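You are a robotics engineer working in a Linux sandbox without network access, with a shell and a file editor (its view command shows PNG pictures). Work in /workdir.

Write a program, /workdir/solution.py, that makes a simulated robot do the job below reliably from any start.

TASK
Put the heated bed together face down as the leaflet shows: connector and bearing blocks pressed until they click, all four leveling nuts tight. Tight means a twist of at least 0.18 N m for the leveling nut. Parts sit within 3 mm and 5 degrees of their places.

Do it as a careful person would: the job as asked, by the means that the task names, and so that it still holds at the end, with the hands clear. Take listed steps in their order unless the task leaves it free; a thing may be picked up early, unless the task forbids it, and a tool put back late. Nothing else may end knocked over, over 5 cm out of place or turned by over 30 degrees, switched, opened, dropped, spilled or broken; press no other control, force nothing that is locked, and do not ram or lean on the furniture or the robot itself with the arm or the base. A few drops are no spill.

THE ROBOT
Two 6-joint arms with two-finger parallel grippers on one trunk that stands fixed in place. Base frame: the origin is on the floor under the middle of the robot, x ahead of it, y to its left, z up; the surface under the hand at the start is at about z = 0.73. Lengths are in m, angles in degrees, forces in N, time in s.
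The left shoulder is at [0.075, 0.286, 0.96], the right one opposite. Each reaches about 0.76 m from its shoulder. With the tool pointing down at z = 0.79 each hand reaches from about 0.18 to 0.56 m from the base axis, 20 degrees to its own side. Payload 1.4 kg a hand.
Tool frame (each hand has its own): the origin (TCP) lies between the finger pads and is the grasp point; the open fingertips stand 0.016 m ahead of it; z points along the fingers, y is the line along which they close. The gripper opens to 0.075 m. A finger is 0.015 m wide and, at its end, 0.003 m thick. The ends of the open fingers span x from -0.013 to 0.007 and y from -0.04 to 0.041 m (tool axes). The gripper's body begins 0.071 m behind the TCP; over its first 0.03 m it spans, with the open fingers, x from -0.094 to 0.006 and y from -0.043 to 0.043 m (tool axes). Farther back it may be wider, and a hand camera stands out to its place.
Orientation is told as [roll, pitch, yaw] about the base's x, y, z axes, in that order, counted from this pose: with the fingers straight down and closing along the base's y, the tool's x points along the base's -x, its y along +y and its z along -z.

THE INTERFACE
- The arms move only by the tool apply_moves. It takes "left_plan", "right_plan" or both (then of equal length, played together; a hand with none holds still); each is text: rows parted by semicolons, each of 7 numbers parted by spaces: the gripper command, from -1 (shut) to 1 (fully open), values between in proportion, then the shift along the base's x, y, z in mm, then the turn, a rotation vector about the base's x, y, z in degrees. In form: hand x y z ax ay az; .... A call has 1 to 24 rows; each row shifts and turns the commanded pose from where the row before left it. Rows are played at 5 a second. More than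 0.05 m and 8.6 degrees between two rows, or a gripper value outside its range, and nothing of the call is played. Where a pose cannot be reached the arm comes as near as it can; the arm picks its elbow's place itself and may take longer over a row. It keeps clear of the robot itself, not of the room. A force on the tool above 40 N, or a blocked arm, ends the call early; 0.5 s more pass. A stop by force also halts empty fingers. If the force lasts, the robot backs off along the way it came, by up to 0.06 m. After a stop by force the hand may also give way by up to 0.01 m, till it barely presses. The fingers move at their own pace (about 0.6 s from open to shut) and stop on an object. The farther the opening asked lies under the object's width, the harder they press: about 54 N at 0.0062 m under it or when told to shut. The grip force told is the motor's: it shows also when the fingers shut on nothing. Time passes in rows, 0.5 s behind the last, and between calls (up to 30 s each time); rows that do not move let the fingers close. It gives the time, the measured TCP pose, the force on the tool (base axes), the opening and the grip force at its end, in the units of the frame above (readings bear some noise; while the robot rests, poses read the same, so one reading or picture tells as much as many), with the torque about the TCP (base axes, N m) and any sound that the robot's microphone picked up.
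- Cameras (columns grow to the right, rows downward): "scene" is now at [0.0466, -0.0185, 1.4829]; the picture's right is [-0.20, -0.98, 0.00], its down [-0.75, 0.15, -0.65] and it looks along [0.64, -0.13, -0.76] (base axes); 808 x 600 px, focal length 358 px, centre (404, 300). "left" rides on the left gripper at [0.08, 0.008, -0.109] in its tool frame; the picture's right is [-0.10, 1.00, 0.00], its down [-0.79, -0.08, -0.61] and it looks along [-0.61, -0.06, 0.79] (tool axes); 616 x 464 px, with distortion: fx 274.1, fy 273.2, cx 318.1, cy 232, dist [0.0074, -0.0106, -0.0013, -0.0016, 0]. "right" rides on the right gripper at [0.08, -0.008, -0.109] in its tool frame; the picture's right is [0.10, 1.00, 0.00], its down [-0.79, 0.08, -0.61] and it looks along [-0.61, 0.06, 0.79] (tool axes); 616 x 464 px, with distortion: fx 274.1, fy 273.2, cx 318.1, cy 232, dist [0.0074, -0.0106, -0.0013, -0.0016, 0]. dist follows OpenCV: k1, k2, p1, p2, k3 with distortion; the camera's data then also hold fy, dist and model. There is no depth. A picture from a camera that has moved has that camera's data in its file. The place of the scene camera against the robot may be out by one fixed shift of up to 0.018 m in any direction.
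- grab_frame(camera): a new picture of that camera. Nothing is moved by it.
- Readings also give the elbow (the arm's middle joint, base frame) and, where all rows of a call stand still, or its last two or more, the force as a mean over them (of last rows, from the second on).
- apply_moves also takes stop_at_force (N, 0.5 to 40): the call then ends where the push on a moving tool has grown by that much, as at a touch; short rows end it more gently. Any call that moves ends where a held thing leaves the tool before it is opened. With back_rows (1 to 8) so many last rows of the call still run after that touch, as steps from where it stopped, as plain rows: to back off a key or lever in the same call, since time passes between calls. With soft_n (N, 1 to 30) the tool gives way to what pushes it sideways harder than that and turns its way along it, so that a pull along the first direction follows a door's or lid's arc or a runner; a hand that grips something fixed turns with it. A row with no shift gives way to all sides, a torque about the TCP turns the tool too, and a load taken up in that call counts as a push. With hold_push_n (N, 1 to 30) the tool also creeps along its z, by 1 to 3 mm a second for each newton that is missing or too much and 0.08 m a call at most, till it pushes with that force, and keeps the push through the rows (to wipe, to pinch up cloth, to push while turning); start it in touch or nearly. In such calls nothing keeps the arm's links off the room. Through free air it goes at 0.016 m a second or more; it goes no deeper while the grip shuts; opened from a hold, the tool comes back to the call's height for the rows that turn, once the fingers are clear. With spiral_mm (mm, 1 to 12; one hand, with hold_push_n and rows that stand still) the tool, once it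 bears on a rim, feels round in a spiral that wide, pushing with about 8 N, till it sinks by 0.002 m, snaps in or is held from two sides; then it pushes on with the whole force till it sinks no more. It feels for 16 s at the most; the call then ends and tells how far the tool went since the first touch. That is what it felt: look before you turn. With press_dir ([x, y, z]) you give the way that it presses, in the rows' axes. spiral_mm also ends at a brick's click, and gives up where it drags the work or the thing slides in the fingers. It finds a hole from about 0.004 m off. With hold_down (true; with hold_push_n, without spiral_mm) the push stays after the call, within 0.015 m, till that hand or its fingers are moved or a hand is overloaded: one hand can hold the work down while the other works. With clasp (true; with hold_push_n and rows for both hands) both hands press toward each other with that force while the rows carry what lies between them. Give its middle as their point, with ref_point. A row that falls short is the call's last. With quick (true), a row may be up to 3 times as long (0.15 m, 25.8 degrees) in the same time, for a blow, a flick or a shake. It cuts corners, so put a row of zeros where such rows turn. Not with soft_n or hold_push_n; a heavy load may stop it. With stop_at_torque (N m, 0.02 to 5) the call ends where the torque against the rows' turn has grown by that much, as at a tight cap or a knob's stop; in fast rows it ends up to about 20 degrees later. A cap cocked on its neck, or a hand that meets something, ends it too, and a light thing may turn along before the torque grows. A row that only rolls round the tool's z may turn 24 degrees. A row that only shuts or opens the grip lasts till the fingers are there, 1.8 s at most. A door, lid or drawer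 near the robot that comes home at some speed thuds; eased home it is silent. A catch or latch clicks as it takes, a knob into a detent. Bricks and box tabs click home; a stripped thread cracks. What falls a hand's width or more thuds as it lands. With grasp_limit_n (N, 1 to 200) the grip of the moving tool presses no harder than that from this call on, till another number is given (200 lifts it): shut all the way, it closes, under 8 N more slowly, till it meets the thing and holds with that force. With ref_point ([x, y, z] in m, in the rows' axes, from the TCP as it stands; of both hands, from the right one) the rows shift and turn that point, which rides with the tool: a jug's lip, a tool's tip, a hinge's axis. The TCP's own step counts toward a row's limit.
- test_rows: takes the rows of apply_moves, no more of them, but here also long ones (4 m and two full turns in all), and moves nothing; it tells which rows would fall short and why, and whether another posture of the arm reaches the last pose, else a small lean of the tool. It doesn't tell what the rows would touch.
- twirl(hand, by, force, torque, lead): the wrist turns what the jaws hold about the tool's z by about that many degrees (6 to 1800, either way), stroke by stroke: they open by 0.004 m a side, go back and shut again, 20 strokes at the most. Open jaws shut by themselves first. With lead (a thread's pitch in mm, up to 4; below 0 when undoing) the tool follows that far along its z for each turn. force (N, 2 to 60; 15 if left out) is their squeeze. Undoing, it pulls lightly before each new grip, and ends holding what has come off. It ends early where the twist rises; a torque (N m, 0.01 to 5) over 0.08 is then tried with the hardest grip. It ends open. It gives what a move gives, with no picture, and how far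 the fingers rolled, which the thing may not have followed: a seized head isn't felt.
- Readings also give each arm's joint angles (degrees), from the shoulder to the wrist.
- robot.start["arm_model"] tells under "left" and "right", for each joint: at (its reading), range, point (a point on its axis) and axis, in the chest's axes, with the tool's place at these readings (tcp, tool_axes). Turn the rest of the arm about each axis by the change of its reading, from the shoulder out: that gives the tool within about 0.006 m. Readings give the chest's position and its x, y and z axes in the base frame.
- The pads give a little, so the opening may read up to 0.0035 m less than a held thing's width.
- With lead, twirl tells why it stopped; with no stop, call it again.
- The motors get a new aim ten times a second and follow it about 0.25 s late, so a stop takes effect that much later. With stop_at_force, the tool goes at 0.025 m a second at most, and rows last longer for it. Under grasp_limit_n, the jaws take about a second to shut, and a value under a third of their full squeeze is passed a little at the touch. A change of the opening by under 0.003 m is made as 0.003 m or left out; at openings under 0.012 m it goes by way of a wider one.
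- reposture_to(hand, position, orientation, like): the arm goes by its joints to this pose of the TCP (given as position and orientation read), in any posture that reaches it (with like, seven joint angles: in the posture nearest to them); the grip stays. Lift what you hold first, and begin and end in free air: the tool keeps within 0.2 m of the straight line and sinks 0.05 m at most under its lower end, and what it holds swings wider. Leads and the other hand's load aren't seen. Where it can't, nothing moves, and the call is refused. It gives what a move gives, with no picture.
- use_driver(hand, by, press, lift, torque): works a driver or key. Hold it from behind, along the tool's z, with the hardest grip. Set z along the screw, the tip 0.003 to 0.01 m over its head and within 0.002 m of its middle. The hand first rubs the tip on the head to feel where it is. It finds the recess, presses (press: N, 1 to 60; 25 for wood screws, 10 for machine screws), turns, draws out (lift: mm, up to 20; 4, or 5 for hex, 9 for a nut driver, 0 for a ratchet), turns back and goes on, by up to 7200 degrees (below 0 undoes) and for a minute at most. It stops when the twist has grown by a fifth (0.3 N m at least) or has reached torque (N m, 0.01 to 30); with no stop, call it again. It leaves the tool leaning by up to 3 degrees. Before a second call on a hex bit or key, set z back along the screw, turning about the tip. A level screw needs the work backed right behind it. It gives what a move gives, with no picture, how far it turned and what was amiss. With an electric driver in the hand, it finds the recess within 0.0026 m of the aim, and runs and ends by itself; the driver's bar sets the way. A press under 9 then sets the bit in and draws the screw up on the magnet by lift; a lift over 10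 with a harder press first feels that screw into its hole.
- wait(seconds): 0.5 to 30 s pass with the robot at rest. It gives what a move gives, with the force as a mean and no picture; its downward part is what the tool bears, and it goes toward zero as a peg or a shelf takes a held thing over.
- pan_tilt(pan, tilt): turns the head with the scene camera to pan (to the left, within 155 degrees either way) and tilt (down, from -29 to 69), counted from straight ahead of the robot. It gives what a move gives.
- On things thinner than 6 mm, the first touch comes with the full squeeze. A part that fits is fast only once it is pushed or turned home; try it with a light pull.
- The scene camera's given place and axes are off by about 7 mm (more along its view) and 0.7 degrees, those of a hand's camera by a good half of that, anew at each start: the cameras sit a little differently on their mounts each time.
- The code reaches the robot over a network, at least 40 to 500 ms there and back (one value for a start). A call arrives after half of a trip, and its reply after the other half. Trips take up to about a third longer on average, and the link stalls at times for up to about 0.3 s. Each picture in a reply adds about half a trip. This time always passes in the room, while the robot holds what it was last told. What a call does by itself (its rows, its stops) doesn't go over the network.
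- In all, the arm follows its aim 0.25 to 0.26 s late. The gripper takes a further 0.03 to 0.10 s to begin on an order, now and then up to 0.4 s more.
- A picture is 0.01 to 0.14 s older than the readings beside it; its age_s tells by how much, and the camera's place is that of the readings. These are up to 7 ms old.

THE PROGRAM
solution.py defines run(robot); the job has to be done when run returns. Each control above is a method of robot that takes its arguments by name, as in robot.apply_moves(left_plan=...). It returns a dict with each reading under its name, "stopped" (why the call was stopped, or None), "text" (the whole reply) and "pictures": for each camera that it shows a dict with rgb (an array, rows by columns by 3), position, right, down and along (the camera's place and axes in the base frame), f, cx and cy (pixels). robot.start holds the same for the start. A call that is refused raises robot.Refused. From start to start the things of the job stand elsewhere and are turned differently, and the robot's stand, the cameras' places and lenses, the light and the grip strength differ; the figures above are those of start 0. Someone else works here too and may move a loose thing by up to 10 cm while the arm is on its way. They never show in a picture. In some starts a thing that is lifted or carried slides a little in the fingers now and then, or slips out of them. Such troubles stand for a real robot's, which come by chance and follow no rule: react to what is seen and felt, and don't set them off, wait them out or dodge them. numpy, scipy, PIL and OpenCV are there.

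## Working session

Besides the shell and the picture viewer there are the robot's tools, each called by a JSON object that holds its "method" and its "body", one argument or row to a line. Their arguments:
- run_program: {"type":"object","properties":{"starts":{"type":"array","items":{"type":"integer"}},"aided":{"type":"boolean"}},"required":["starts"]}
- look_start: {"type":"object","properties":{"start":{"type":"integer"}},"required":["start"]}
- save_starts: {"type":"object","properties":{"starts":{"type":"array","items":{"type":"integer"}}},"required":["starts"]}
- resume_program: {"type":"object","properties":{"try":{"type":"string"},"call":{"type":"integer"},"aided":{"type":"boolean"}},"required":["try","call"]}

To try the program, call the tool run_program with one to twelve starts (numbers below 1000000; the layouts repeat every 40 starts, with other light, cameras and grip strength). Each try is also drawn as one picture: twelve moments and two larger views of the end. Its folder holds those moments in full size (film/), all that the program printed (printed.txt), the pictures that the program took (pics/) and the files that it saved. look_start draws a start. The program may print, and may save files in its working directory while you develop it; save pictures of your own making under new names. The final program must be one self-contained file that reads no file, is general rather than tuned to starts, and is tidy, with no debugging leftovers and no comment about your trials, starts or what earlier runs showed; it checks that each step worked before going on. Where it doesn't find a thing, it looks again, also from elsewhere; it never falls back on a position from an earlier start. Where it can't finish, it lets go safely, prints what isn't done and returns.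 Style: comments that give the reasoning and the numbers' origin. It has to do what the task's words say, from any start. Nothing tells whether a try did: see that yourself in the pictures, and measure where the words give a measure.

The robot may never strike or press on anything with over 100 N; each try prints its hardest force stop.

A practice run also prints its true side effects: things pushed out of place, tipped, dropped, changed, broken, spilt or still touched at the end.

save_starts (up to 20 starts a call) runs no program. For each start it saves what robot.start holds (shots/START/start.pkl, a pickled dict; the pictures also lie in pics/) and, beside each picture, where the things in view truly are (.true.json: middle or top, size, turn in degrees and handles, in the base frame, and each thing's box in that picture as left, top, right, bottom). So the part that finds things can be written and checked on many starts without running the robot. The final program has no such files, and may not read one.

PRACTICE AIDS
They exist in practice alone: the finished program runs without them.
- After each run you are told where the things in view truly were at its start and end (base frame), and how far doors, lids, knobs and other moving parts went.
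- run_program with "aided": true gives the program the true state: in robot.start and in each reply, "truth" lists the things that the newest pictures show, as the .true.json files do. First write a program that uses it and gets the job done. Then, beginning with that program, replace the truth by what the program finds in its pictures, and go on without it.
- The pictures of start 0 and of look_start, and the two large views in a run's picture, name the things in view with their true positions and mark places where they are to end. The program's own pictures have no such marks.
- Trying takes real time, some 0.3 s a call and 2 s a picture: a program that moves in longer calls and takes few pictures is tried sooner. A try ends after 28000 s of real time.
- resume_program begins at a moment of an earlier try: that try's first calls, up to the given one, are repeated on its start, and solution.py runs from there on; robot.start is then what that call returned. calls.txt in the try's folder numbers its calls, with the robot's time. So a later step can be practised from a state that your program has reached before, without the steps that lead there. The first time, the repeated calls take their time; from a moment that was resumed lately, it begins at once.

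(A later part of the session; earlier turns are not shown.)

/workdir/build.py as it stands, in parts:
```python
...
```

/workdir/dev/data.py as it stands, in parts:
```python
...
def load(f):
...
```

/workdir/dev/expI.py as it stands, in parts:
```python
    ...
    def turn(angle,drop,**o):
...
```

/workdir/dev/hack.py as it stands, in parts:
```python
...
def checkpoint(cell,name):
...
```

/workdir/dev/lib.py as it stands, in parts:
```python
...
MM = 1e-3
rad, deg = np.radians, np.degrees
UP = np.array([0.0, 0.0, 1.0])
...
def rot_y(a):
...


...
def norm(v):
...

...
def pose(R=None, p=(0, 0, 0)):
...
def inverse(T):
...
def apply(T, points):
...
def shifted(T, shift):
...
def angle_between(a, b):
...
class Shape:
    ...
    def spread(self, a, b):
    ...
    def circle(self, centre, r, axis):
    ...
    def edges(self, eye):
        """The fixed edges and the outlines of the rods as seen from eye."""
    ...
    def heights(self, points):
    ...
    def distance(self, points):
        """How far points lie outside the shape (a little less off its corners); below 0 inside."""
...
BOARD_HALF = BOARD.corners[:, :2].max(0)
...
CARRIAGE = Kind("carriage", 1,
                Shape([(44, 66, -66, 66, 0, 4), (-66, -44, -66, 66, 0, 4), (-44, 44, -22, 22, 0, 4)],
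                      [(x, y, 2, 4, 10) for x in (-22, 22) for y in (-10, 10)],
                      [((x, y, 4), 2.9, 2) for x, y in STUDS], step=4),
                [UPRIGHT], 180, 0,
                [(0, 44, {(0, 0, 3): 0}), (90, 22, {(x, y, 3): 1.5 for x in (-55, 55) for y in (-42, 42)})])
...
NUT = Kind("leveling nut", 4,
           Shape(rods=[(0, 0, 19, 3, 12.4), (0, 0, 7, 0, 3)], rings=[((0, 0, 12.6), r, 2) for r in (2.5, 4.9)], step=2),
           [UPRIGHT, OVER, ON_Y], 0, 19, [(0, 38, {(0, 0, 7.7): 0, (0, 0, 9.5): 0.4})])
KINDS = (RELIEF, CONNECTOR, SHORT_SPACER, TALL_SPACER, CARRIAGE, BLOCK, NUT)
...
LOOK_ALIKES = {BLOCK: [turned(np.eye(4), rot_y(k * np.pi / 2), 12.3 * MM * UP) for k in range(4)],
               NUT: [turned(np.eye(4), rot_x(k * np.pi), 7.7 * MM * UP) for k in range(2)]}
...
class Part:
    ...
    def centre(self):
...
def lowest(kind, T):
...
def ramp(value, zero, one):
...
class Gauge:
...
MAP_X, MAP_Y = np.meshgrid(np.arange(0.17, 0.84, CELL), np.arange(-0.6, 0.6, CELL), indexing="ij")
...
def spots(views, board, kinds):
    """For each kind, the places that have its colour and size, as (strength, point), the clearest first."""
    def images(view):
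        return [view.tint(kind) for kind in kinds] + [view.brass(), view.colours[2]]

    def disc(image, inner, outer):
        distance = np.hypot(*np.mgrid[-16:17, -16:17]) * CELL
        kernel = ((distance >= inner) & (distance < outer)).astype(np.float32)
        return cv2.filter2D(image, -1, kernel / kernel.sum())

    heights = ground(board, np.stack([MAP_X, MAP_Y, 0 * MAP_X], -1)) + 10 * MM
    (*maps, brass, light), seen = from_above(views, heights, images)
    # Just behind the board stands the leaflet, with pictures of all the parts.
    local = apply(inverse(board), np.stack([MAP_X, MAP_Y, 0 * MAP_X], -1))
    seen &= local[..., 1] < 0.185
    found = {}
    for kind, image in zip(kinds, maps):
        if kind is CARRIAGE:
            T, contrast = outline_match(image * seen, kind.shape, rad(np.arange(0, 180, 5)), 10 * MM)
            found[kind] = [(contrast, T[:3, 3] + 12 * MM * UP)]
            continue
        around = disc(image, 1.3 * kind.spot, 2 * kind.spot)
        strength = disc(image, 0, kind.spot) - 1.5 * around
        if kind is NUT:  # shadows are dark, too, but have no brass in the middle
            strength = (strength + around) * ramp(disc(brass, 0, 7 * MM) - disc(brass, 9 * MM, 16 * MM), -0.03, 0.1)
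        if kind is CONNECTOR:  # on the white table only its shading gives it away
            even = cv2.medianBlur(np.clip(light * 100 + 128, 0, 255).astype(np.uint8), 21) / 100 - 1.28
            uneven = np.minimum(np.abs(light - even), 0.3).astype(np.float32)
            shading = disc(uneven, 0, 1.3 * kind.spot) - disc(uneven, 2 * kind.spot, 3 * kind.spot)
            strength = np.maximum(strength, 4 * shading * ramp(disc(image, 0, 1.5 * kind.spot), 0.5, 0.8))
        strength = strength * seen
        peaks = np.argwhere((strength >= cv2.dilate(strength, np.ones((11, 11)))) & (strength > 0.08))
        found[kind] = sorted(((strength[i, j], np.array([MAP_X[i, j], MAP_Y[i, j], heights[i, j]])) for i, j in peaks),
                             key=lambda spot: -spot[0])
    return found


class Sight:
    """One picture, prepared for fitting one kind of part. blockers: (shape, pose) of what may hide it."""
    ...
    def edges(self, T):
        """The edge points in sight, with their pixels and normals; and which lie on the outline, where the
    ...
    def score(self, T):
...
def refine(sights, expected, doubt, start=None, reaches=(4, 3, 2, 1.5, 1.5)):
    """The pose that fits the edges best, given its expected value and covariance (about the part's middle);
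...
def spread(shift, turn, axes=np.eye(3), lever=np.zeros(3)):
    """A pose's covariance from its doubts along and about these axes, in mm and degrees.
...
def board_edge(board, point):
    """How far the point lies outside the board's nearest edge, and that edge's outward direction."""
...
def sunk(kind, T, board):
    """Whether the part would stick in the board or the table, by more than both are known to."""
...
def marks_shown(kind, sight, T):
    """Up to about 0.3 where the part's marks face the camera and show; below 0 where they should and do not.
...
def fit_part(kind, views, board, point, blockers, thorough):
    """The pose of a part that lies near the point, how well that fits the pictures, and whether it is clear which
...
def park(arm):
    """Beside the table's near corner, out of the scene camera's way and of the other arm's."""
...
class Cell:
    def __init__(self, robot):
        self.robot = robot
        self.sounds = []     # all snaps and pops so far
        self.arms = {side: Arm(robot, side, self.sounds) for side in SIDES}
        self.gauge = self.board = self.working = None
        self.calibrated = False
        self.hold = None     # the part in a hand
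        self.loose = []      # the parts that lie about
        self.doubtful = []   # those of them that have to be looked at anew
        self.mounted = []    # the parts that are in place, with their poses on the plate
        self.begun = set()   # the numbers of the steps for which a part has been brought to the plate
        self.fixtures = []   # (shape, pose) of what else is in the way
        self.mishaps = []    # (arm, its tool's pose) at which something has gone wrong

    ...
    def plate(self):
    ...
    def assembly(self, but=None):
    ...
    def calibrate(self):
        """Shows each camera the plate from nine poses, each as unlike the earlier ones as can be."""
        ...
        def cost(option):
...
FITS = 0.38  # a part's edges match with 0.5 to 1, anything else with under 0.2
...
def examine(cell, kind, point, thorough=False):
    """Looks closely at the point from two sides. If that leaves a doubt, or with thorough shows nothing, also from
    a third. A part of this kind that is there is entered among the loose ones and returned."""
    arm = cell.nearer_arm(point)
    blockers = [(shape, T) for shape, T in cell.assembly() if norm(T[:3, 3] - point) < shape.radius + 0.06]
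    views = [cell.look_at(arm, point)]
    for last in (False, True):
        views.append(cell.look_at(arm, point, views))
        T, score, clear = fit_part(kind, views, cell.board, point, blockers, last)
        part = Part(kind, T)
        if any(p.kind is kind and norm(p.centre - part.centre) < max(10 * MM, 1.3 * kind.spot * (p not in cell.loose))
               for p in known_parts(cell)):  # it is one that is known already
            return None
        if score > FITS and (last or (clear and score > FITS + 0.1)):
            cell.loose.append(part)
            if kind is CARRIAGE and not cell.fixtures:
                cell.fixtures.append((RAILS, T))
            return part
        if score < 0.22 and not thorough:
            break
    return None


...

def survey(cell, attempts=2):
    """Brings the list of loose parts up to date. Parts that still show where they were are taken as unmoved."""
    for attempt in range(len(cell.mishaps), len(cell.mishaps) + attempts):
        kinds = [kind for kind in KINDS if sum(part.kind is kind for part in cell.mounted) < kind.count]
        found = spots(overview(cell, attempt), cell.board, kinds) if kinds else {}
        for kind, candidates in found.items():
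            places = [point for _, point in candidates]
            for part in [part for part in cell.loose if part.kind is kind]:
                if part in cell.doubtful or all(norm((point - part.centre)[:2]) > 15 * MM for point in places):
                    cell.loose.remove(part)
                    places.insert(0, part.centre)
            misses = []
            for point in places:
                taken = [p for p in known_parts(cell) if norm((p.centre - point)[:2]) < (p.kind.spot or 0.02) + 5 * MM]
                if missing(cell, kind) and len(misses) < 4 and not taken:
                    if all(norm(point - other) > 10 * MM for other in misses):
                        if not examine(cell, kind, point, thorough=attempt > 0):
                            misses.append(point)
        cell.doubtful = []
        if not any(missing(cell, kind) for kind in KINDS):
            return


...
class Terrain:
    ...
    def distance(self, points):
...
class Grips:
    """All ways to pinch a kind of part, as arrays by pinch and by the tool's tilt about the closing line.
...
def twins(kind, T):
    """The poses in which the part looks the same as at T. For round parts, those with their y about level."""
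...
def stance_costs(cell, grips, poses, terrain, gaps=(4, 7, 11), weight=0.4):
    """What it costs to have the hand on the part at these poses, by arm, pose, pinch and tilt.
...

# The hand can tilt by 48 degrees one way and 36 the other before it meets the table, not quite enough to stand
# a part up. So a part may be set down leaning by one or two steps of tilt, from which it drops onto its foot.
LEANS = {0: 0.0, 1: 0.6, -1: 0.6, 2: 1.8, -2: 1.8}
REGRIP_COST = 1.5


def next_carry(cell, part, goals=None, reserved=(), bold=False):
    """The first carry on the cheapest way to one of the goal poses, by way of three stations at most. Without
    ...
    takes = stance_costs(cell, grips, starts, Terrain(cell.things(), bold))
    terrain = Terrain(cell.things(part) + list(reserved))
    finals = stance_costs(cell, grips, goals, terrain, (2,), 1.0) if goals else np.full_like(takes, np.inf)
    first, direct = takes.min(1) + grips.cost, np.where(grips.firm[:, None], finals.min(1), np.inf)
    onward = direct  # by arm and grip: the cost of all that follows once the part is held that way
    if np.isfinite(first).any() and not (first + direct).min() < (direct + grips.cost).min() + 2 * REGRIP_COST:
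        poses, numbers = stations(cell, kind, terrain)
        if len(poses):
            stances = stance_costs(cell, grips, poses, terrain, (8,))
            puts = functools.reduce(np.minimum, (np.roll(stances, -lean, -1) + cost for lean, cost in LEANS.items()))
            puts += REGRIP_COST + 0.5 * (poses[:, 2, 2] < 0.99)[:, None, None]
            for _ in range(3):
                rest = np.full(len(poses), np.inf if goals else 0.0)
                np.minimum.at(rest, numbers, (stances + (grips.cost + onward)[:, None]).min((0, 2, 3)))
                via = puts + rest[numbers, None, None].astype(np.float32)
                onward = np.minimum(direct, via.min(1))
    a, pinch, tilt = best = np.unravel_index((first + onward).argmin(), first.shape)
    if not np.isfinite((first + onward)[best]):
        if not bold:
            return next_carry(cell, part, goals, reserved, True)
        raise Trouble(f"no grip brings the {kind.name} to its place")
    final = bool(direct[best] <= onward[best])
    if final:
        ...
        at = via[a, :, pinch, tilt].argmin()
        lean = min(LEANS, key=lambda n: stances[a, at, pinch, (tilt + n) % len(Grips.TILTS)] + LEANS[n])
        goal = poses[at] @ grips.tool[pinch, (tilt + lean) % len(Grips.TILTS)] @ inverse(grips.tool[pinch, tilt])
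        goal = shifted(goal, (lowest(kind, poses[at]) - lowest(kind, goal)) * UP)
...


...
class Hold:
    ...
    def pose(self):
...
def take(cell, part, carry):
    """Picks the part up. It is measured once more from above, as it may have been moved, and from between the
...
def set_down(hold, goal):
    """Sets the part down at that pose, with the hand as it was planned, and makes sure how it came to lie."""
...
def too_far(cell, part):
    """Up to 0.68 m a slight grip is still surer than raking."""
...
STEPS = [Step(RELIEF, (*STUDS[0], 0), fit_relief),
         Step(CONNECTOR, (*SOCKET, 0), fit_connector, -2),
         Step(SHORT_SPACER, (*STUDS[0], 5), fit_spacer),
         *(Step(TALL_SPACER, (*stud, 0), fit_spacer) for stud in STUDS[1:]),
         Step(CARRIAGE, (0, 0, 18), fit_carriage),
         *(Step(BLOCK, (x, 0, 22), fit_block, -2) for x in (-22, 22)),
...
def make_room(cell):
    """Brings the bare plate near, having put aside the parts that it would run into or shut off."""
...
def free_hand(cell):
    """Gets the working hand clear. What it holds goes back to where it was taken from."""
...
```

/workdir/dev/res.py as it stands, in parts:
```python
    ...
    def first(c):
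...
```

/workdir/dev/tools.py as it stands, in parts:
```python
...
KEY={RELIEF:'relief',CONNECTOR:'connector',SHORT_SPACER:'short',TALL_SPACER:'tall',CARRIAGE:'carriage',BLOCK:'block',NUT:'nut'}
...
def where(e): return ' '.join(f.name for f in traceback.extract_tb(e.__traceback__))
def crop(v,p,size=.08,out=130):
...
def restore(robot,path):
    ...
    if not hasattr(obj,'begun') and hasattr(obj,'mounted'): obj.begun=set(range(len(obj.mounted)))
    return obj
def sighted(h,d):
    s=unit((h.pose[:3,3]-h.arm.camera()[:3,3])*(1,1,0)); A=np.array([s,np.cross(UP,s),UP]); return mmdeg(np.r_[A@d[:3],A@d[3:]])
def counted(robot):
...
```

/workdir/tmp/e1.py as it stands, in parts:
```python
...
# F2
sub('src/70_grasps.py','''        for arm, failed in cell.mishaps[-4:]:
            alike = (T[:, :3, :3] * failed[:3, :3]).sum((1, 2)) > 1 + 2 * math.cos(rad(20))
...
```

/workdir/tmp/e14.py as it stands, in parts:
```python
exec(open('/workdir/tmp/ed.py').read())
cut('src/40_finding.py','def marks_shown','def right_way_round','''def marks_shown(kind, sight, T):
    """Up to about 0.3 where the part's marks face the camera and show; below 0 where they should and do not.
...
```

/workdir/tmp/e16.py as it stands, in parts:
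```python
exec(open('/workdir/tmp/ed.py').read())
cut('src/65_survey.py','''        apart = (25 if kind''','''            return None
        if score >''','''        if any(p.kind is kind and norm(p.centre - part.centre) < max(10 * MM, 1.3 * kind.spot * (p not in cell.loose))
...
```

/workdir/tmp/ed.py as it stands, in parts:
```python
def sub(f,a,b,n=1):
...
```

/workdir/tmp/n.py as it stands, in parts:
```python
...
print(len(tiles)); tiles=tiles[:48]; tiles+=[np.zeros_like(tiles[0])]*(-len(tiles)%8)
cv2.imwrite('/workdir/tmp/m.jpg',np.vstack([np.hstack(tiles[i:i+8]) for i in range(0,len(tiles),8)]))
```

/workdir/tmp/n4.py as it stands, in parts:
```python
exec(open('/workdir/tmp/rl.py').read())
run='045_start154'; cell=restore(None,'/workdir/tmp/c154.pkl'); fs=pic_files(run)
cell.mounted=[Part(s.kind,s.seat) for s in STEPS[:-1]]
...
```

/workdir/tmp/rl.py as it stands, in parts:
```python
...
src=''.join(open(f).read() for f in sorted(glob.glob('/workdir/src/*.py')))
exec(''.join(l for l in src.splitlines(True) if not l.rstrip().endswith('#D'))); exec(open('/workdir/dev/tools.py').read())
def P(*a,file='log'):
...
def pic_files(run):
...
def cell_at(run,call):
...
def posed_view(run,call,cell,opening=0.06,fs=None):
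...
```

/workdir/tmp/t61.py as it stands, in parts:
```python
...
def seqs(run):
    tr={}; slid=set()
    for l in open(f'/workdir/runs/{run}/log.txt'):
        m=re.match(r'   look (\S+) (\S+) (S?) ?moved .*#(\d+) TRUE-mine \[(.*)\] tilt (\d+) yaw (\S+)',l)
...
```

```bash
cd /workdir; cat tmp/ed.py; cat > tmp/e13.py <<'E'
import sys; sys.path.insert(0,'/workdir/tmp')
from ed import sub
sub('40_finding','''    """For each kind, the places that have its colour and size, as (strength, point), the clearest first."""''',
'''    """For each kind, the places that have its colour and size, as (strength, point)."""''')
sub('40_finding','''    seen &= local[..., 1] < 0.185
    found = {}
''','''    seen &= local[..., 1] < 0.185
    beyond, found = (np.abs(local[..., :2]) - BOARD_HALF).max(-1), {}
''')
sub('40_finding','''        if kind is NUT:  # shadows are dark, too, but have no brass in the middle
            strength = (strength + around) * ramp(disc(brass, 0, 7 * MM) - disc(brass, 9 * MM, 16 * MM), -0.03, 0.1)
''','''        if kind is NUT:  # shadows are dark, too, but lack its brass, which only one that leans on the board may hide
            shown = ramp(disc(brass, 0, 7 * MM) - disc(brass, 9 * MM, 16 * MM), -0.03, 0.1)
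            strength = (strength + around) * np.maximum(shown, 0.5 * (np.abs(beyond - 8 * MM) < 12 * MM))
''')
sub('40_finding','''        found[kind] = sorted(((strength[i, j], np.array([MAP_X[i, j], MAP_Y[i, j], heights[i, j]])) for i, j in peaks),
                             key=lambda spot: -spot[0])
''','''        strength = strength * (1 - 0.6 * ramp(beyond, 0.04, 0.14))  # what lies far off the board is seldom a part
        found[kind] = [(strength[i, j], np.array([MAP_X[i, j], MAP_Y[i, j], heights[i, j]])) for i, j in peaks]
''')
sub('60_cell','''        self.mounted = []    # the parts''','''        self.blanks = []     # (kind, point) where a close look has shown no such part
        self.mounted = []    # the parts''')
sub('65_survey','''        if score > FITS and (last or (clear and score > FITS + 0.1)):
''','''        # The black plate round an orange spacer can pass for a nut, but that would have to lie inside the assembly.
        depths = [-shape.distance(apply(inverse(place) @ T, kind.shape.points)).min() for shape, place in blockers]
        score *= kind is not NUT or max(depths, default=0) < 2.5 * MM
        if score > FITS and (last or (clear and score > FITS + 0.1)):
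''')
sub('65_survey','''def survey(cell, attempts=2):''','''def best_first(cell, kind, candidates):
    """The spots' places by their strength. Each look in vain counts against a place, so that others get a turn."""
    def promise(spot):
        return spot[0] * 0.6 ** sum(other is kind and norm(point - spot[1]) < 20 * MM for other, point in cell.blanks)

    return [point for _, point in sorted(candidates, key=promise, reverse=True)]


def survey(cell, attempts=2):''')
sub('65_survey','''            places = [point for _, point in candidates]
            P('spots', kind.name, [(round(float(s), 2), *(p[:2] * 1e3).round().astype(int).tolist()) for s, p in candidates[:kind.count + 2]])  #D
''','''            places = best_first(cell, kind, candidates)
            P('spots', kind.name, [(round(float(s), 2), *(p[:2] * 1e3).round().astype(int).tolist()) for s, p in sorted(candidates, key=lambda c: -c[0])[:kind.count + 2]])  #D
''')
sub('65_survey','''                            misses.append(point)
''','''                            misses.append(point)
            cell.blanks += [(kind, point) for point in misses]
''')
sub('70_grasps','''# The hand can tilt by 48 degrees one way and 36 the other before it meets the table, not quite enough to stand
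# a part up. So a part may be set down leaning by one or two steps of tilt, from which it drops onto its foot.
LEANS = {0: 0.0, 1: 0.6, -1: 0.6, 2: 1.8, -2: 1.8}
REGRIP_COST = 1.5
''','''def lean_costs(kind, poses):
    """The hand can tilt by 48 degrees one way and 36 the other before it meets the table, not quite enough to stand
    a part up. So a part may be set down leaning by one or two steps of tilt, from which it drops onto its foot; a nut,
    being a flat disc, by up to eight. Gives, by the number of steps, what that costs at each of these poses."""
    steps = np.where((poses[:, 2, 2] > 0.99) & (kind is NUT), 8, 2)
    costs = {n: np.where(abs(n) <= steps, (0, 0.6, 1.8)[min(abs(n), 2)], np.inf) for n in range(-8, 9)}
    return {n: cost.astype(np.float32)[:, None, None] for n, cost in costs.items() if np.isfinite(cost).any()}


REGRIP_COST = 1.5
''')
sub('70_grasps','''            stances = stance_costs(cell, grips, poses, terrain, (8,))
            puts = functools.reduce(np.minimum, (np.roll(stances, -lean, -1) + cost for lean, cost in LEANS.items()))
''','''            stances, leans = stance_costs(cell, grips, poses, terrain, (8,)), lean_costs(kind, poses)
            puts = functools.reduce(np.minimum, (np.roll(stances, -lean, -1) + cost for lean, cost in leans.items()))
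''')
sub('70_grasps','''        lean = min(LEANS, key=lambda n: stances[a, at, pinch, (tilt + n) % len(Grips.TILTS)] + LEANS[n])
''','''        lean = min(leans, key=lambda n: stances[a, at, pinch, (tilt + n) % len(Grips.TILTS)] + leans[n][at, 0, 0])
''')
E
python3 tmp/e13.py; diff -r src src_v12 | grep -c '^[<>]'
```

```text
def sub(f,a,b,n=1):
    f='/workdir/'+f; s=open(f).read(); assert s.count(a)>=1,(f,a); assert n==0 or s.count(a)==n,(f,a,s.count(a)); open(f,'w').write(s.replace(a,b))
def cut(f,a,b,new):
    f='/workdir/'+f; s=open(f).read(); assert s.count(a)==1,(f,a,s.count(a)); i=s.index(a); j=s.index(b,i+1) if b else len(s); open(f,'w').write(s[:i]+new+s[j:])
0Traceback (most recent call last):
  File "/workdir/tmp/e13.py", line 3, in <module>
    sub('40_finding','''    """For each kind, the places that have its colour and size, as (strength, point), the clearest first."""''',
    ~~~^^^^^^^^^^^^^^^^^^^^^^^^^^^^^^^^^^^^^^^^^^^^^^^^^^^^^^^^^^^^^^^^^^^^^^^^^^^^^^^^^^^^^^^^^^^^^^^^^^^^^^^^^^^^^^^^^^^^^^^^^^^^^^^^^
    '''    """For each kind, the places that have its colour and size, as (strength, point)."""''')
    ^^^^^^^^^^^^^^^^^^^^^^^^^^^^^^^^^^^^^^^^^^^^^^^^^^^^^^^^^^^^^^^^^^^^^^^^^^^^^^^^^^^^^^^^^^^^^^^
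  File "/workdir/tmp/ed.py", line 2, in sub
    f='/workdir/'+f; s=open(f).read(); assert s.count(a)>=1,(f,a); assert n==0 or s.count(a)==n,(f,a,s.count(a)); open(f,'w').write(s.replace(a,b))
                       ~~~~^^^
FileNotFoundError: [Errno 2] No such file or directory: '/workdir/40_finding'
```

```bash
cd /workdir; sed -i "s/^sub('\([0-9]*_[a-z]*\)'/sub('src\/\1.py'/" tmp/e13.py; python3 tmp/e13.py; diff -r src src_v12 | grep -c '^[<>]'; 
python3 - <<'E'
import re
f='/workdir/dev/tools.py'; s=open(f).read()
if 'blanks' not in s:
    s=s.replace("    return obj\ndef sighted","    if not hasattr(obj,'blanks') and hasattr(obj,'mounted'): obj.blanks=[]\n    return obj\ndef sighted"); open(f,'w').write(s)
E
cat > tmp/n5.py <<'E'
exec(open('/workdir/tmp/rl.py').read())
import re
def show(run,cell,cs,fs):
    vs=[posed_view(run,c,cell,0.06,fs) for c in cs]
    n=int(run.split('start')[1])%40
    t=json.load(open(glob.glob(f'/workdir/shots/{n}/**/*scene*.true.json',recursive=True)[0]))['things']
    f=spots(vs,cell.board,KINDS); out=[]
    for k in KINDS:
        if k is CARRIAGE: continue
        tr=[np.array(x['centre'][:2]) for x in t if KEY[k] in x['name'] and 'size' in x]
        c=sorted(f[k],key=lambda s:-s[0]); good=[any(norm(p[:2]-x)<.022 for x in tr) for s,p in c]
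        last=max([i for i,g in enumerate(good) if g and sum(good[:i])<k.count],default=-1)
        txt=' '.join(f"{'' if g else 'x'}{s:.2f}" for (s,p),g in list(zip(c,good))[:max(last+2,k.count+1)])
        if k is NUT or not all(good[:k.count]): out.append(f'{KEY[k]}[{len(tr)}]: {txt}')
    print(run,' | '.join(out))
for run in sys.argv[1:]:
    fs=pic_files(run)
    if '154' in run: show(run,restore(None,'/workdir/tmp/c154.pkl'),[46,48,50,53,55,57],fs); continue
    try:
        L=open(f'/workdir/runs/{run}/log.txt').read(); first=int(re.search(r'examine .*?#(\d+)',L)[1])
        cs=[c for c in sorted(fs) if c<=first][-8:-2]; show(run,cell_at(run,0),cs,fs)
    except Exception as e: print(run,'ERR',repr(e))
E
nproc; (echo 045_start154; ls runs | grep -E '^(037|04[0-4])_') | OMP_NUM_THREADS=1 timeout 550 xargs -n 6 -P 4 python3 -u tmp/n5.py
```

```text
48
2
037_start74 nut[4]: 0.93 0.91 0.88 0.40 x0.16
040_start104 nut[4]: 0.94 0.94 0.94 0.94 x0.32
045_start154 nut[4]: 0.94 0.93 0.89 0.41 x0.16
040_start93 block[1]: 0.75 x0.72 | nut[4]: 0.94 0.93 0.93 0.91 x0.18
037_start75 nut[4]: 0.96 0.92 0.90 0.89 x0.16
037_start63 nut[4]: 0.95 0.92 0.91 0.90 x0.22
040_start105 nut[4]: 0.91 0.91 0.88 0.85 x0.21
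040_start95 nut[4]: 0.93 0.92 0.91 0.84 x0.15
037_start76 block[1]: 0.78 x0.77 | nut[4]: 0.92 0.92 0.92 0.91 x0.21
040_start82 nut[4]: 0.95 0.94 0.93 0.91 x0.18
037_start66 nut[4]: 0.92 0.92 0.92 0.86 x0.17
040_start97 nut[4]: 0.96 0.94 0.94 0.92 x0.15
037_start77 tall[3]: 0.83 0.76 x0.30 x0.27 | nut[4]: 0.93 0.92 0.91 0.88 x0.20
040_start86 nut[4]: 0.93 0.92 0.92 0.86 x0.20
037_start69 nut[4]: 0.93 0.93 0.89 0.87 x0.17
041_start108 nut[4]: 0.93 0.91 0.91 0.90 x0.15
037_start78 nut[4]: 0.92 0.90 0.89 0.85 x0.18
041_start110 nut[4]: 0.95 0.94 0.90 0.89 x0.18
040_start87 nut[4]: 0.92 0.91 0.90 0.88 x0.21
037_start71 nut[4]: 0.91 0.89 0.88 0.86 x0.21
037_start72 nut[4]: 0.94 0.94 0.92 0.91 x0.17
040_start100 nut[4]: 0.94 0.94 0.93 0.92 x0.17
041_start135 nut[4]: 0.93 0.93 0.90 0.86 x0.17
040_start92 nut[4]: 0.95 0.92 0.92 0.89 x0.16
044_start107 relief[1]: x0.71 | connector[1]: x0.60 x0.48 | tall[3]: 0.88 x0.77 0.72 x0.30 | nut[4]: 0.94 0.92 0.92 0.85 x0.20
041_start99 connector[1]: x0.75 0.57 x0.48 | nut[4]: 0.93 0.93 0.92 0.92 x0.18
042_start85 ERR FileNotFoundError(2, 'No such file or directory')
041_start144 nut[4]: 0.94 0.93 0.93 0.91 x0.31
043_start84 nut[4]: 0.94 0.94 0.93 0.93 x0.24
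043_start101 nut[4]: 0.93 0.93 0.92 0.90 x0.16
041_start80 relief[1]: x0.64 | nut[4]: 0.88 0.87 0.85 0.82 x0.16
043_start88 nut[4]: 0.94 x0.91 0.91 0.91 x0.16
043_start102 nut[4]: 0.93 0.92 0.92 0.91 x0.20
041_start83 nut[4]: 0.94 0.93 0.93 0.92 x0.18
043_start90 nut[4]: 0.93 0.91 0.91 0.90 x0.17
043_start107 nut[4]: 0.94 0.94 0.93 0.85 x0.22
041_start85 nut[4]: 0.94 0.93 0.92 0.89 x0.17
043_start94 nut[4]: 0.93 0.93 0.90 0.87 x0.27
043_start81 nut[4]: 0.95 0.94 0.93 0.92 x0.18
041_start89 nut[3]: 0.95 x0.93 0.92 0.92 x0.19
043_start96 nut[4]: 0.94 0.93 0.90 0.86 x0.16
041_start91 nut[4]: 0.95 0.91 0.89 0.88 0.27
043_start98 nut[4]: 0.96 0.92 0.92 0.87 x0.16
```

```bash
cd /workdir; cat > dev/farnut.py <<'E'
def run(robot):
    robot=counted(robot); cell=Cell(robot); cell.calibrate(); survey(cell); checkpoint(cell,'00')
    try:
        make_room(cell)
        part=max((p for p in cell.loose if p.kind is NUT), key=lambda p: p.centre[0]-p.centre[1])
        P('far nut',part.centre*1e3,too_far(cell,part))
        for i in range(4):
            plans=[]
            for step in STEPS[-4:]:
                t0=time.process_time(); c=next_carry(cell,part,twins(NUT,shifted(cell.plate@step.seat,step.lowest*UP))); plans.append(c)
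                P('plan',c.final,c.cost,c.arm.side,'to',c.goal[:3,3]*1e3,deg(angle_between(c.goal[:3,2],UP)),'tilts',*[deg(angle_between((T@c.tool)[:3,2],-UP)) for T in (c.start,c.goal)],'cpu',time.process_time()-t0)
            c=plans[-1]
            if c.final: break
            part=set_down(take(cell,part,c),c.goal)
    except Trouble as e: P('TROUBLE',e,where(e)); free_hand(cell)
    for arm in cell.arms.values(): park(arm)
E
python3 build.py tools farnut
```

```text
built 3111 lines; long: []
```

{"method": "run_program", "body": {
  "starts": [34,114,234],
  "aided": true
}}

```text
start 34: the program ran to its end; ended at 313 s after 159 calls; force stops 0; side effects: none; picture: runs/046_start34/film.png
truly, at the start (base frame, m): heated bed plate middle [0.494, -0.024, 0.76], turned 95.0 degrees; strain relief middle [0.376, 0.126, 0.748], turned -45.0 degrees; tall bed spacer middle [0.48, 0.378, 0.739], turned 5.0 degrees; tall bed spacer middle [0.347, 0.06, 0.751], turned 133.0 degrees; short bed spacer middle [0.345, 0.331, 0.748], turned 104.0 degrees; tall bed spacer middle [0.438, 0.208, 0.751], turned -52.0 degrees; bed carriage middle [0.546, 0.214, 0.756], turned -89.0 degrees; heater connector middle [0.439, 0.248, 0.748], turned -129.0 degrees; linear bearing block middle [0.355, 0.002, 0.754], turned 28.0 degrees; linear bearing block middle [0.366, -0.224, 0.754], turned 1.0 degrees; leveling nut middle [0.62, -0.046, 0.748], turned -23.0 degrees; leveling nut middle [0.384, -0.293, 0.748], turned -8.0 degrees; leveling nut middle [0.531, -0.169, 0.748], turned -138.0 degrees; leveling nut middle [0.649, -0.26, 0.746], turned -99.0 degrees; green work board middle [0.489, -0.003, 0.74], turned -89.0 degrees
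truly, at the end (base frame, m): heated bed plate middle [0.432, -0.016, 0.76], turned 108.0 degrees; strain relief middle [0.376, 0.126, 0.748], turned -45.0 degrees; tall bed spacer middle [0.48, 0.378, 0.739], turned 5.0 degrees; tall bed spacer middle [0.347, 0.06, 0.751], turned 133.0 degrees; short bed spacer middle [0.345, 0.331, 0.748], turned 104.0 degrees; tall bed spacer middle [0.438, 0.208, 0.751], turned -52.0 degrees; bed carriage middle [0.546, 0.214, 0.756], turned -89.0 degrees; heater connector middle [0.439, 0.248, 0.748], turned -129.0 degrees; linear bearing block middle [0.472, -0.312, 0.754], turned 0.0 degrees; linear bearing block middle [0.366, -0.224, 0.754], turned 1.0 degrees; leveling nut middle [0.62, -0.046, 0.748], turned -23.0 degrees; leveling nut middle [0.384, -0.293, 0.748], turned -8.0 degrees; leveling nut middle [0.531, -0.169, 0.748], turned -138.0 degrees; leveling nut middle [0.649, -0.26, 0.746], turned -98.0 degrees; orange cloth middle [0.478, 0.516, 0.748], its own corners [[0.584, 0.539, 0.731], [0.477, 0.545, 0.731], [0.412, 0.446, 0.744], [0.52, 0.571, 0.732]], 25% lying open; red parts tray middle [0.53, 0.74, 0.873], turned -90.0 degrees

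start 114: the program ran to its end; ended at 453 s after 211 calls; force stops 0; side effects: none; picture: runs/046_start114/film.png
truly, at the start (base frame, m): heated bed plate middle [0.494, -0.024, 0.76], turned 95.0 degrees; strain relief middle [0.376, 0.126, 0.748], turned -45.0 degrees; tall bed spacer middle [0.48, 0.378, 0.739], turned 5.0 degrees; tall bed spacer middle [0.347, 0.06, 0.751], turned 133.0 degrees; short bed spacer middle [0.345, 0.331, 0.748], turned 104.0 degrees; tall bed spacer middle [0.438, 0.208, 0.751], turned -52.0 degrees; bed carriage middle [0.546, 0.214, 0.756], turned -89.0 degrees; heater connector middle [0.439, 0.248, 0.748], turned -129.0 degrees; linear bearing block middle [0.355, 0.002, 0.754], turned 28.0 degrees; linear bearing block middle [0.366, -0.224, 0.754], turned 1.0 degrees; leveling nut middle [0.62, -0.046, 0.748], turned -23.0 degrees; leveling nut middle [0.384, -0.293, 0.748], turned -8.0 degrees; leveling nut middle [0.531, -0.169, 0.748], turned -138.0 degrees; leveling nut middle [0.649, -0.26, 0.746], turned -99.0 degrees; orange cloth middle [0.478, 0.516, 0.748], its own corners [[0.584, 0.539, 0.731], [0.477, 0.545, 0.731], [0.412, 0.446, 0.744], [0.52, 0.571, 0.732]], 25% lying open; green work board middle [0.489, -0.003, 0.74], turned -89.0 degrees
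truly, at the end (base frame, m): heated bed plate middle [0.443, -0.016, 0.76], turned 105.0 degrees; strain relief middle [0.376, 0.126, 0.748], turned -45.0 degrees; tall bed spacer middle [0.48, 0.378, 0.739], turned 5.0 degrees; tall bed spacer middle [0.347, 0.06, 0.751], turned 133.0 degrees; short bed spacer middle [0.345, 0.331, 0.748], turned 104.0 degrees; tall bed spacer middle [0.438, 0.208, 0.751], turned -52.0 degrees; bed carriage middle [0.546, 0.214, 0.756], turned -89.0 degrees; heater connector middle [0.439, 0.248, 0.748], turned -129.0 degrees; linear bearing block middle [0.472, -0.309, 0.754], turned 1.0 degrees; linear bearing block middle [0.366, -0.224, 0.754], turned 1.0 degrees; leveling nut middle [0.62, -0.046, 0.748], turned -23.0 degrees; leveling nut middle [0.384, -0.293, 0.748], turned -8.0 degrees; leveling nut middle [0.531, -0.169, 0.748], turned -138.0 degrees; leveling nut middle [0.36, 0.213, 0.748], turned -74.0 degrees; orange cloth middle [0.478, 0.516, 0.748], its own corners [[0.584, 0.539, 0.731], [0.477, 0.545, 0.731], [0.412, 0.446, 0.744], [0.52, 0.571, 0.732]], 25% lying open; hex key middle [0.44, 0.82, 0.862], turned -90.0 degrees

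start 234: the program ran to its end; ended at 354 s after 189 calls; force stops 0; side effects: none; picture: runs/046_start234/film.png
truly, at the start (base frame, m): heated bed plate middle [0.494, -0.024, 0.76], turned 95.0 degrees; strain relief middle [0.376, 0.126, 0.748], turned -45.0 degrees; tall bed spacer middle [0.48, 0.378, 0.739], turned 5.0 degrees; tall bed spacer middle [0.347, 0.06, 0.751], turned 133.0 degrees; short bed spacer middle [0.345, 0.331, 0.748], turned 104.0 degrees; tall bed spacer middle [0.438, 0.208, 0.751], turned -52.0 degrees; bed carriage middle [0.546, 0.214, 0.756], turned -89.0 degrees; heater connector middle [0.439, 0.248, 0.748], turned -129.0 degrees; linear bearing block middle [0.355, 0.002, 0.754], turned 28.0 degrees; linear bearing block middle [0.366, -0.224, 0.754], turned 1.0 degrees; leveling nut middle [0.62, -0.046, 0.748], turned -23.0 degrees; leveling nut middle [0.384, -0.293, 0.748], turned -8.0 degrees; leveling nut middle [0.531, -0.169, 0.748], turned -138.0 degrees; leveling nut middle [0.649, -0.26, 0.746], turned -99.0 degrees; green work board middle [0.489, -0.003, 0.74], turned -89.0 degrees
truly, at the end (base frame, m): heated bed plate middle [0.444, -0.015, 0.76], turned 107.0 degrees; strain relief middle [0.376, 0.126, 0.748], turned -45.0 degrees; tall bed spacer middle [0.48, 0.378, 0.739], turned 5.0 degrees; tall bed spacer middle [0.347, 0.06, 0.751], turned 133.0 degrees; short bed spacer middle [0.345, 0.331, 0.748], turned 104.0 degrees; tall bed spacer middle [0.438, 0.208, 0.751], turned -52.0 degrees; bed carriage middle [0.546, 0.214, 0.756], turned -89.0 degrees; heater connector middle [0.439, 0.248, 0.748], turned -129.0 degrees; linear bearing block middle [0.471,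 -0.311, 0.754], turned 0.0 degrees; linear bearing block middle [0.366, -0.224, 0.754], turned 1.0 degrees; leveling nut middle [0.62, -0.046, 0.748], turned -23.0 degrees; leveling nut middle [0.384, -0.293, 0.748], turned -8.0 degrees; leveling nut middle [0.531, -0.169, 0.748], turned -138.0 degrees; leveling nut middle [0.437, -0.216, 0.748], turned -111.0 degrees; orange cloth middle [0.478, 0.516, 0.748], its own corners [[0.584, 0.539, 0.731], [0.477, 0.545, 0.731], [0.412, 0.446, 0.744], [0.52, 0.571, 0.732]], 25% lying open; red parts tray middle [0.53, 0.74, 0.873], turned -90.0 degrees
```

```bash
cd /workdir; for s in 34 114 234; do echo == $s; grep -E -A40 'spots leveling' runs/046_start$s/log.txt | grep -v '^TEXT\|SAVED' | cut -c1-230 | grep -E 'nut|plan|TROUBLE|shut|set |look' | head -40; done
```

```text
== 34
spots leveling nut [(0.95, 383, -295), (0.93, 533, -173), (0.91, 623, -50), (0.4, 650, -265), (0.16, 328, -393), (0.15, 543, 30)]
examine leveling nut False 0.71 [ 382.5 -295.   752. ] [ 384.1 -295.1  748.2] tilt 0.0 #101 TRUE-mine [ 1.2 -2.3 -0.2] tilt 0 yaw 0
examine leveling nut False 0.64 [ 532.5 -172.5  752. ] [ 531.7 -173.   748.2] tilt 0.0 #105 TRUE-mine [ 1.3 -0.  -0.2] tilt 0 yaw -0
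examine leveling nut False 0.68 [622.5 -50.  752. ] [622.1 -51.1 748.2] tilt 0.0 #109 TRUE-mine [-0.1  0.4 -0.2] tilt 0 yaw -0
examine leveling nut False 0.67 [ 650. -265.  740.] [ 649.5 -263.3  744.7] tilt 41.84 #113 TRUE-mine [ 1.1 -1.3  1.3] tilt 46 yaw -0
examine leveling nut True 0.38 [ 650. -265.  740.] [ 650.5 -262.7  740.8] tilt 152.73 #115 TRUE-mine [ 0.1 -1.9  5.2] tilt 46 yaw -0
  shut 31.6 32.0 30.9
   look 0.86 102  moved [ 0.2  0.   0.   0.   0.1 -0.1] 0 #126 TRUE-mine [-0.7 -1.9  0.8] tilt 0 yaw -1
   look 0.81 44  moved [0. 0. 0. 0. 0. 0.] 1 #130 TRUE-mine [ 2.3 -0.9  0.8] tilt 0 yaw -1
  set [-1.1  1.2 -0.1 -0.2  0.3  0.2]
far nut [ 650.5 -262.7  740.8] False
TROUBLE no grip brings the leveling nut to its place run next_carry next_carry
== 114
spots leveling nut [(0.97, 380, -298), (0.95, 530, -175), (0.9, 623, -53), (0.42, 645, -268), (0.2, 330, -398), (0.15, 443, -90)]
examine leveling nut False 0.75 [ 380.  -297.5  752. ] [ 380.9 -297.9  748.2] tilt 0.0 #98 TRUE-mine [ 1.4 -1.1 -0.2] tilt 0 yaw -0
examine leveling nut False 0.71 [ 530. -175.  752.] [ 529.3 -176.1  748.2] tilt 0.0 #102 TRUE-mine [ 1.  -0.2 -0.2] tilt 0 yaw -0
examine leveling nut False 0.76 [622.5 -52.5 752. ] [621.  -54.2 748.2] tilt 0.0 #106 TRUE-mine [-0.8  0.5 -0.2] tilt 0 yaw -0
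examine leveling nut False 0.56 [ 645.  -267.5  740. ] [ 648.5 -267.5  746.5] tilt 142.74 #110 TRUE-mine [-0.8 -0.4 -0.5] tilt 46 yaw 0
examine leveling nut True 0.41 [ 645.  -267.5  740. ] [ 646.8 -267.6  743.1] tilt 151.3 #112 TRUE-mine [ 0.9 -0.3  2.9] tilt 46 yaw -0
  shut 31.6 32.0 32.3
   look 0.71 106  moved [ 1.3 -1.  -0.  -0.   0.1  0.2] 0 #122 TRUE-mine [-1.  -1.6  1. ] tilt 0 yaw -0
   look 0.8 46  moved [0. 0. 0. 0. 0. 0.] 1 #126 TRUE-mine [ 1.5 -0.1 -0. ] tilt 1 yaw 0
  set [-1.4 -1.4 -1.3  0.2  0.5 -0.2]
===== aside leveling nut 13.6 right [ 646.8 -267.6  743.1] [370.  215.  754.4]
  take leveling nut 0.6 [ 9.2  0.6  0.6 -0.  -0.  -2.4] 0 open 65.6 #139 TRUE-mine [-8.2 -1.1  2.4] tilt 46 yaw 0
  take leveling nut 0.45 [-4.8 -2.5 -0.6  0.   0.  -1.5] 0 open 65.6 #163 TRUE-mine [-3.5  1.4  3. ] tilt 46 yaw -0
  shut 37.0 38.0 31.2
   look 0.37 0  moved [ 3.3 -1.7 -0.2 -0.  -0.   0.1] 0 #170 TRUE-mine [-7.1 -0.7  3.1] tilt 44 yaw 0
   look 0.47 0  moved [ -2.1   0.5   3.4  -1.2 -15.9  -0. ] 7 #175 TRUE-mine [-7.5 -6.8 -4. ] tilt 18 yaw -0
  set [ 2.   4.5  7.6  0.5 -0.1  0.3]
examine leveling nut False 0.76 [372.  219.6 755.8] [362.7 209.5 748.2] tilt 0.0 #190 TRUE-mine [-0.4 -2.2 -0.2] tilt 0 yaw 0
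far nut [ 529.3 -176.1  748.2] False
plan True 1.14 right to [404.7 -88.2 773.8] 0.0 tilts 18.0 18.0 cpu 0.36
plan True 1.15 right to [377.   18.3 773.8] 0.0 tilts 18.0 18.0 cpu 0.37
plan True 1.74 right to [483.4  46.  773.8] 0.0 tilts 18.0 18.0 cpu 0.36
plan True 1.23 right to [511.1 -60.4 773.8] 0.0 tilts 18.0 18.0 cpu 0.35
== 234
spots leveling nut [(0.94, 383, -295), (0.94, 530, -173), (0.9, 623, -50), (0.4, 648, -265), (0.15, 550, -80), (0.15, 543, 30)]
examine leveling nut False 0.67 [ 382.5 -295.   752. ] [ 384.3 -295.3  748.2] tilt 0.0 #99 TRUE-mine [ 0.2 -1.8 -0.2] tilt 0 yaw -0
examine leveling nut False 0.63 [ 530.  -172.5  752. ] [ 531.1 -172.9  748.2] tilt 0.0 #103 TRUE-mine [ 1.2  0.1 -0.2] tilt 0 yaw -0
examine leveling nut False 0.66 [622.5 -50.  752. ] [621.7 -50.8 748.2] tilt 0.0 #107 TRUE-mine [-0.   0.5 -0.2] tilt 0 yaw 0
examine leveling nut False 0.74 [ 647.5 -265.   740. ] [ 649.8 -264.1  745.1] tilt 44.9 #111 TRUE-mine [ 0.5 -0.2  0.9] tilt 46 yaw -0
examine leveling nut True 0.59 [ 647.5 -265.   740. ] [ 647.5 -264.6  743.7] tilt 55.02 #113 TRUE-mine [3.  0.5 2.3] tilt 46 yaw -0
  shut 31.7 32.0 31.8
   look 0.78 86  moved [-0.   0.1 -0.   0.   0.1 -0.1] 0 #123 TRUE-mine [ 0.4 -1.2  0.8] tilt 0 yaw 1
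   look 0.77 41  moved [0. 0. 0. 0. 0. 0.] 1 #127 TRUE-mine [2.1 0.2 0.4] tilt 0 yaw 0
  set [ 0.5  0.9 -0.3 -0.1  0.3  0.1]
far nut [ 647.5 -264.6  743.7] False
plan False 7.07 right to [ 443.2 -216.8  754.1] 48.0 tilts 37.68 42.0 cpu 1.21
plan False 7.06 right to [366.5 198.9 754.1] 48.0 tilts 37.68 42.0 cpu 1.17
plan False 7.12 right to [366.5 198.9 754.1] 48.0 tilts 37.68 42.0 cpu 1.15
plan False 7.19 right to [ 443.2 -216.8  754.1] 48.0 tilts 37.68 42.0 cpu 1.2
  take leveling nut 0.44 [ 1.  -2.5 -0.   0.  -0.  -0.5] 0 open 56.0 #156 TRUE-mine [1.2 4.3 2.4] tilt 46 yaw 0
  take leveling nut 0.43 [ 3.4  2.6  0.6  0.  -0.  -1.6] 0 open 56.0 #169 TRUE-mine [-2.2  1.8  1.8] tilt 46 yaw -0
  shut 36.7 38.0 31.6
   look 0.2 0  moved [-2.9  2.3  0.4  0.   0.  -0.1] 0 #173 TRUE-mine [2.5 3.7 0.6] tilt 43 yaw 0
   look 0.46 41  moved [  1.3  -0.6  -0.1  -0.9 -11.2   0. ] 7 #178 TRUE-mine [ 2.2 -0.2  0.1] tilt 35 yaw 0
  set [-1.   0.3 -0.9 -0.   0.1  0.4]
examine leveling nut False 0.67 [ 446.6 -215.3  757.3] [ 437.5 -218.9  748.2] tilt 0.0 #188 TRUE-mine [ 0.6  0.6 -0.2] tilt 0 yaw 0
plan True 1.12 right to [408.6 -86.  773.8] 0.0 tilts 18.0 18.0 cpu 0.34
plan True 1.13 right to [376.6  19.2 773.8] 0.0 tilts 18.0 18.0 cpu 0.34
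```

```bash
cd /workdir; cat > tmp/n6.py <<'E'
exec(open('/workdir/tmp/rl.py').read())
tiles=[]
for run,cs,pt in (('046_start34',(111,113,115),(650,-265)),('046_start114',(108,110,112),(645,-267.5)),('046_start234',(109,111,113),(647.5,-265))):
    fs=pic_files(run); cell=cell_at(run,0); vs=[posed_view(run,c,cell,0.06,fs) for c in cs]; p=np.r_[pt,740]*MM
    sights=[Sight(v,NUT) for v in vs]
    T0=pose(rot_y(rad(46))); T0=shifted(T0,np.array([.6495,-.2645,.746])-apply(T0,NUT.shape.centre))
    T,s=refine(sights,T0,spread(3,5))
    print(run,'from truth',round(s,2),[round(x.score(T),2) for x in sights],apply(T,NUT.shape.centre)*1e3,round(deg(angle_between(T[:3,2],UP))),'sunk',sunk(NUT,T,cell.board),'low',lowest(NUT,T)*1e3,'edge',board_edge(cell.board,p)[0]*1e3,'marks',[round(marks_shown(NUT,x,T),2) for x in sights])
    F,s=refine(sights,T@LOOK_ALIKES[NUT][1],spread(1.5,3))
    print('   flipped',round(s,2),'marks',[round(marks_shown(NUT,x,F),2) for x in sights])
    for n,last in ((2,False),(3,True)):
        t0=time.process_time(); G,s,cl=fit_part(NUT,vs[:n],cell.board,p,[],last)
        print('  ',last,round(s,2),cl,apply(G,NUT.shape.centre)*1e3,round(deg(angle_between(G[:3,2],UP))),'cpu',round(time.process_time()-t0,1))
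    for v,x in zip(vs,sights):
        im,c,k=crop(v,apply(T,NUT.shape.centre),.06,300)
        for u in (x.edges(T)[1]-c)*k+149.5: cv2.circle(im,tuple((u*16).round().astype(int)),8,(0,255,255),-1,cv2.LINE_AA,4)
        tiles.append(im)
cv2.imwrite('/workdir/tmp/m.jpg',np.vstack([np.hstack(tiles[i:i+3]) for i in range(0,9,3)]))
E
OMP_NUM_THREADS=1 timeout 500 python3 -u tmp/n6.py
```

```text
046_start34 from truth 0.75 [np.float64(0.69), np.float64(0.78), np.float64(0.76)] [ 651.1 -263.4  743.3] 45 sunk False low 727.5300576040894 edge 7.499999999999757 marks [np.float64(0.0), np.float64(-0.04), np.float64(-0.02)]
   flipped 0.66 marks [np.float64(0.0), np.float64(0.0), np.float64(0.0)]
   False 0.7 False [ 651.3 -263.3  742.7] 43 cpu 0.4
   True 0.33 True [ 654.4 -258.2  737.3] 119 cpu 1.8
046_start114 from truth 0.49 [np.float64(0.42), np.float64(0.5), np.float64(0.56)] [ 647.5 -266.   745.9] 47 sunk False low 729.9005228960244 edge 4.999999999999699 marks [np.float64(0.0), np.float64(-0.01), np.float64(0.0)]
   flipped 0.7 marks [np.float64(-0.0), np.float64(0.0), np.float64(0.0)]
   False 0.62 False [ 649.4 -268.5  745.3] 140 cpu 0.4
   True 0.4 True [ 646.2 -268.   743.4] 151 cpu 1.7
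046_start234 from truth 0.71 [np.float64(0.77), np.float64(0.61), np.float64(0.74)] [ 649.3 -264.1  746. ] 45 sunk False low 730.3320577380188 edge 7.499999999999646 marks [np.float64(-0.0), np.float64(-0.04), np.float64(-0.02)]
   flipped 0.64 marks [np.float64(0.0), np.float64(0.0), np.float64(0.0)]
   False 0.76 False [ 651.2 -264.4  743.8] 45 cpu 0.4
   True 0.35 True [ 650.  -264.7  744.5] 121 cpu 1.8
```

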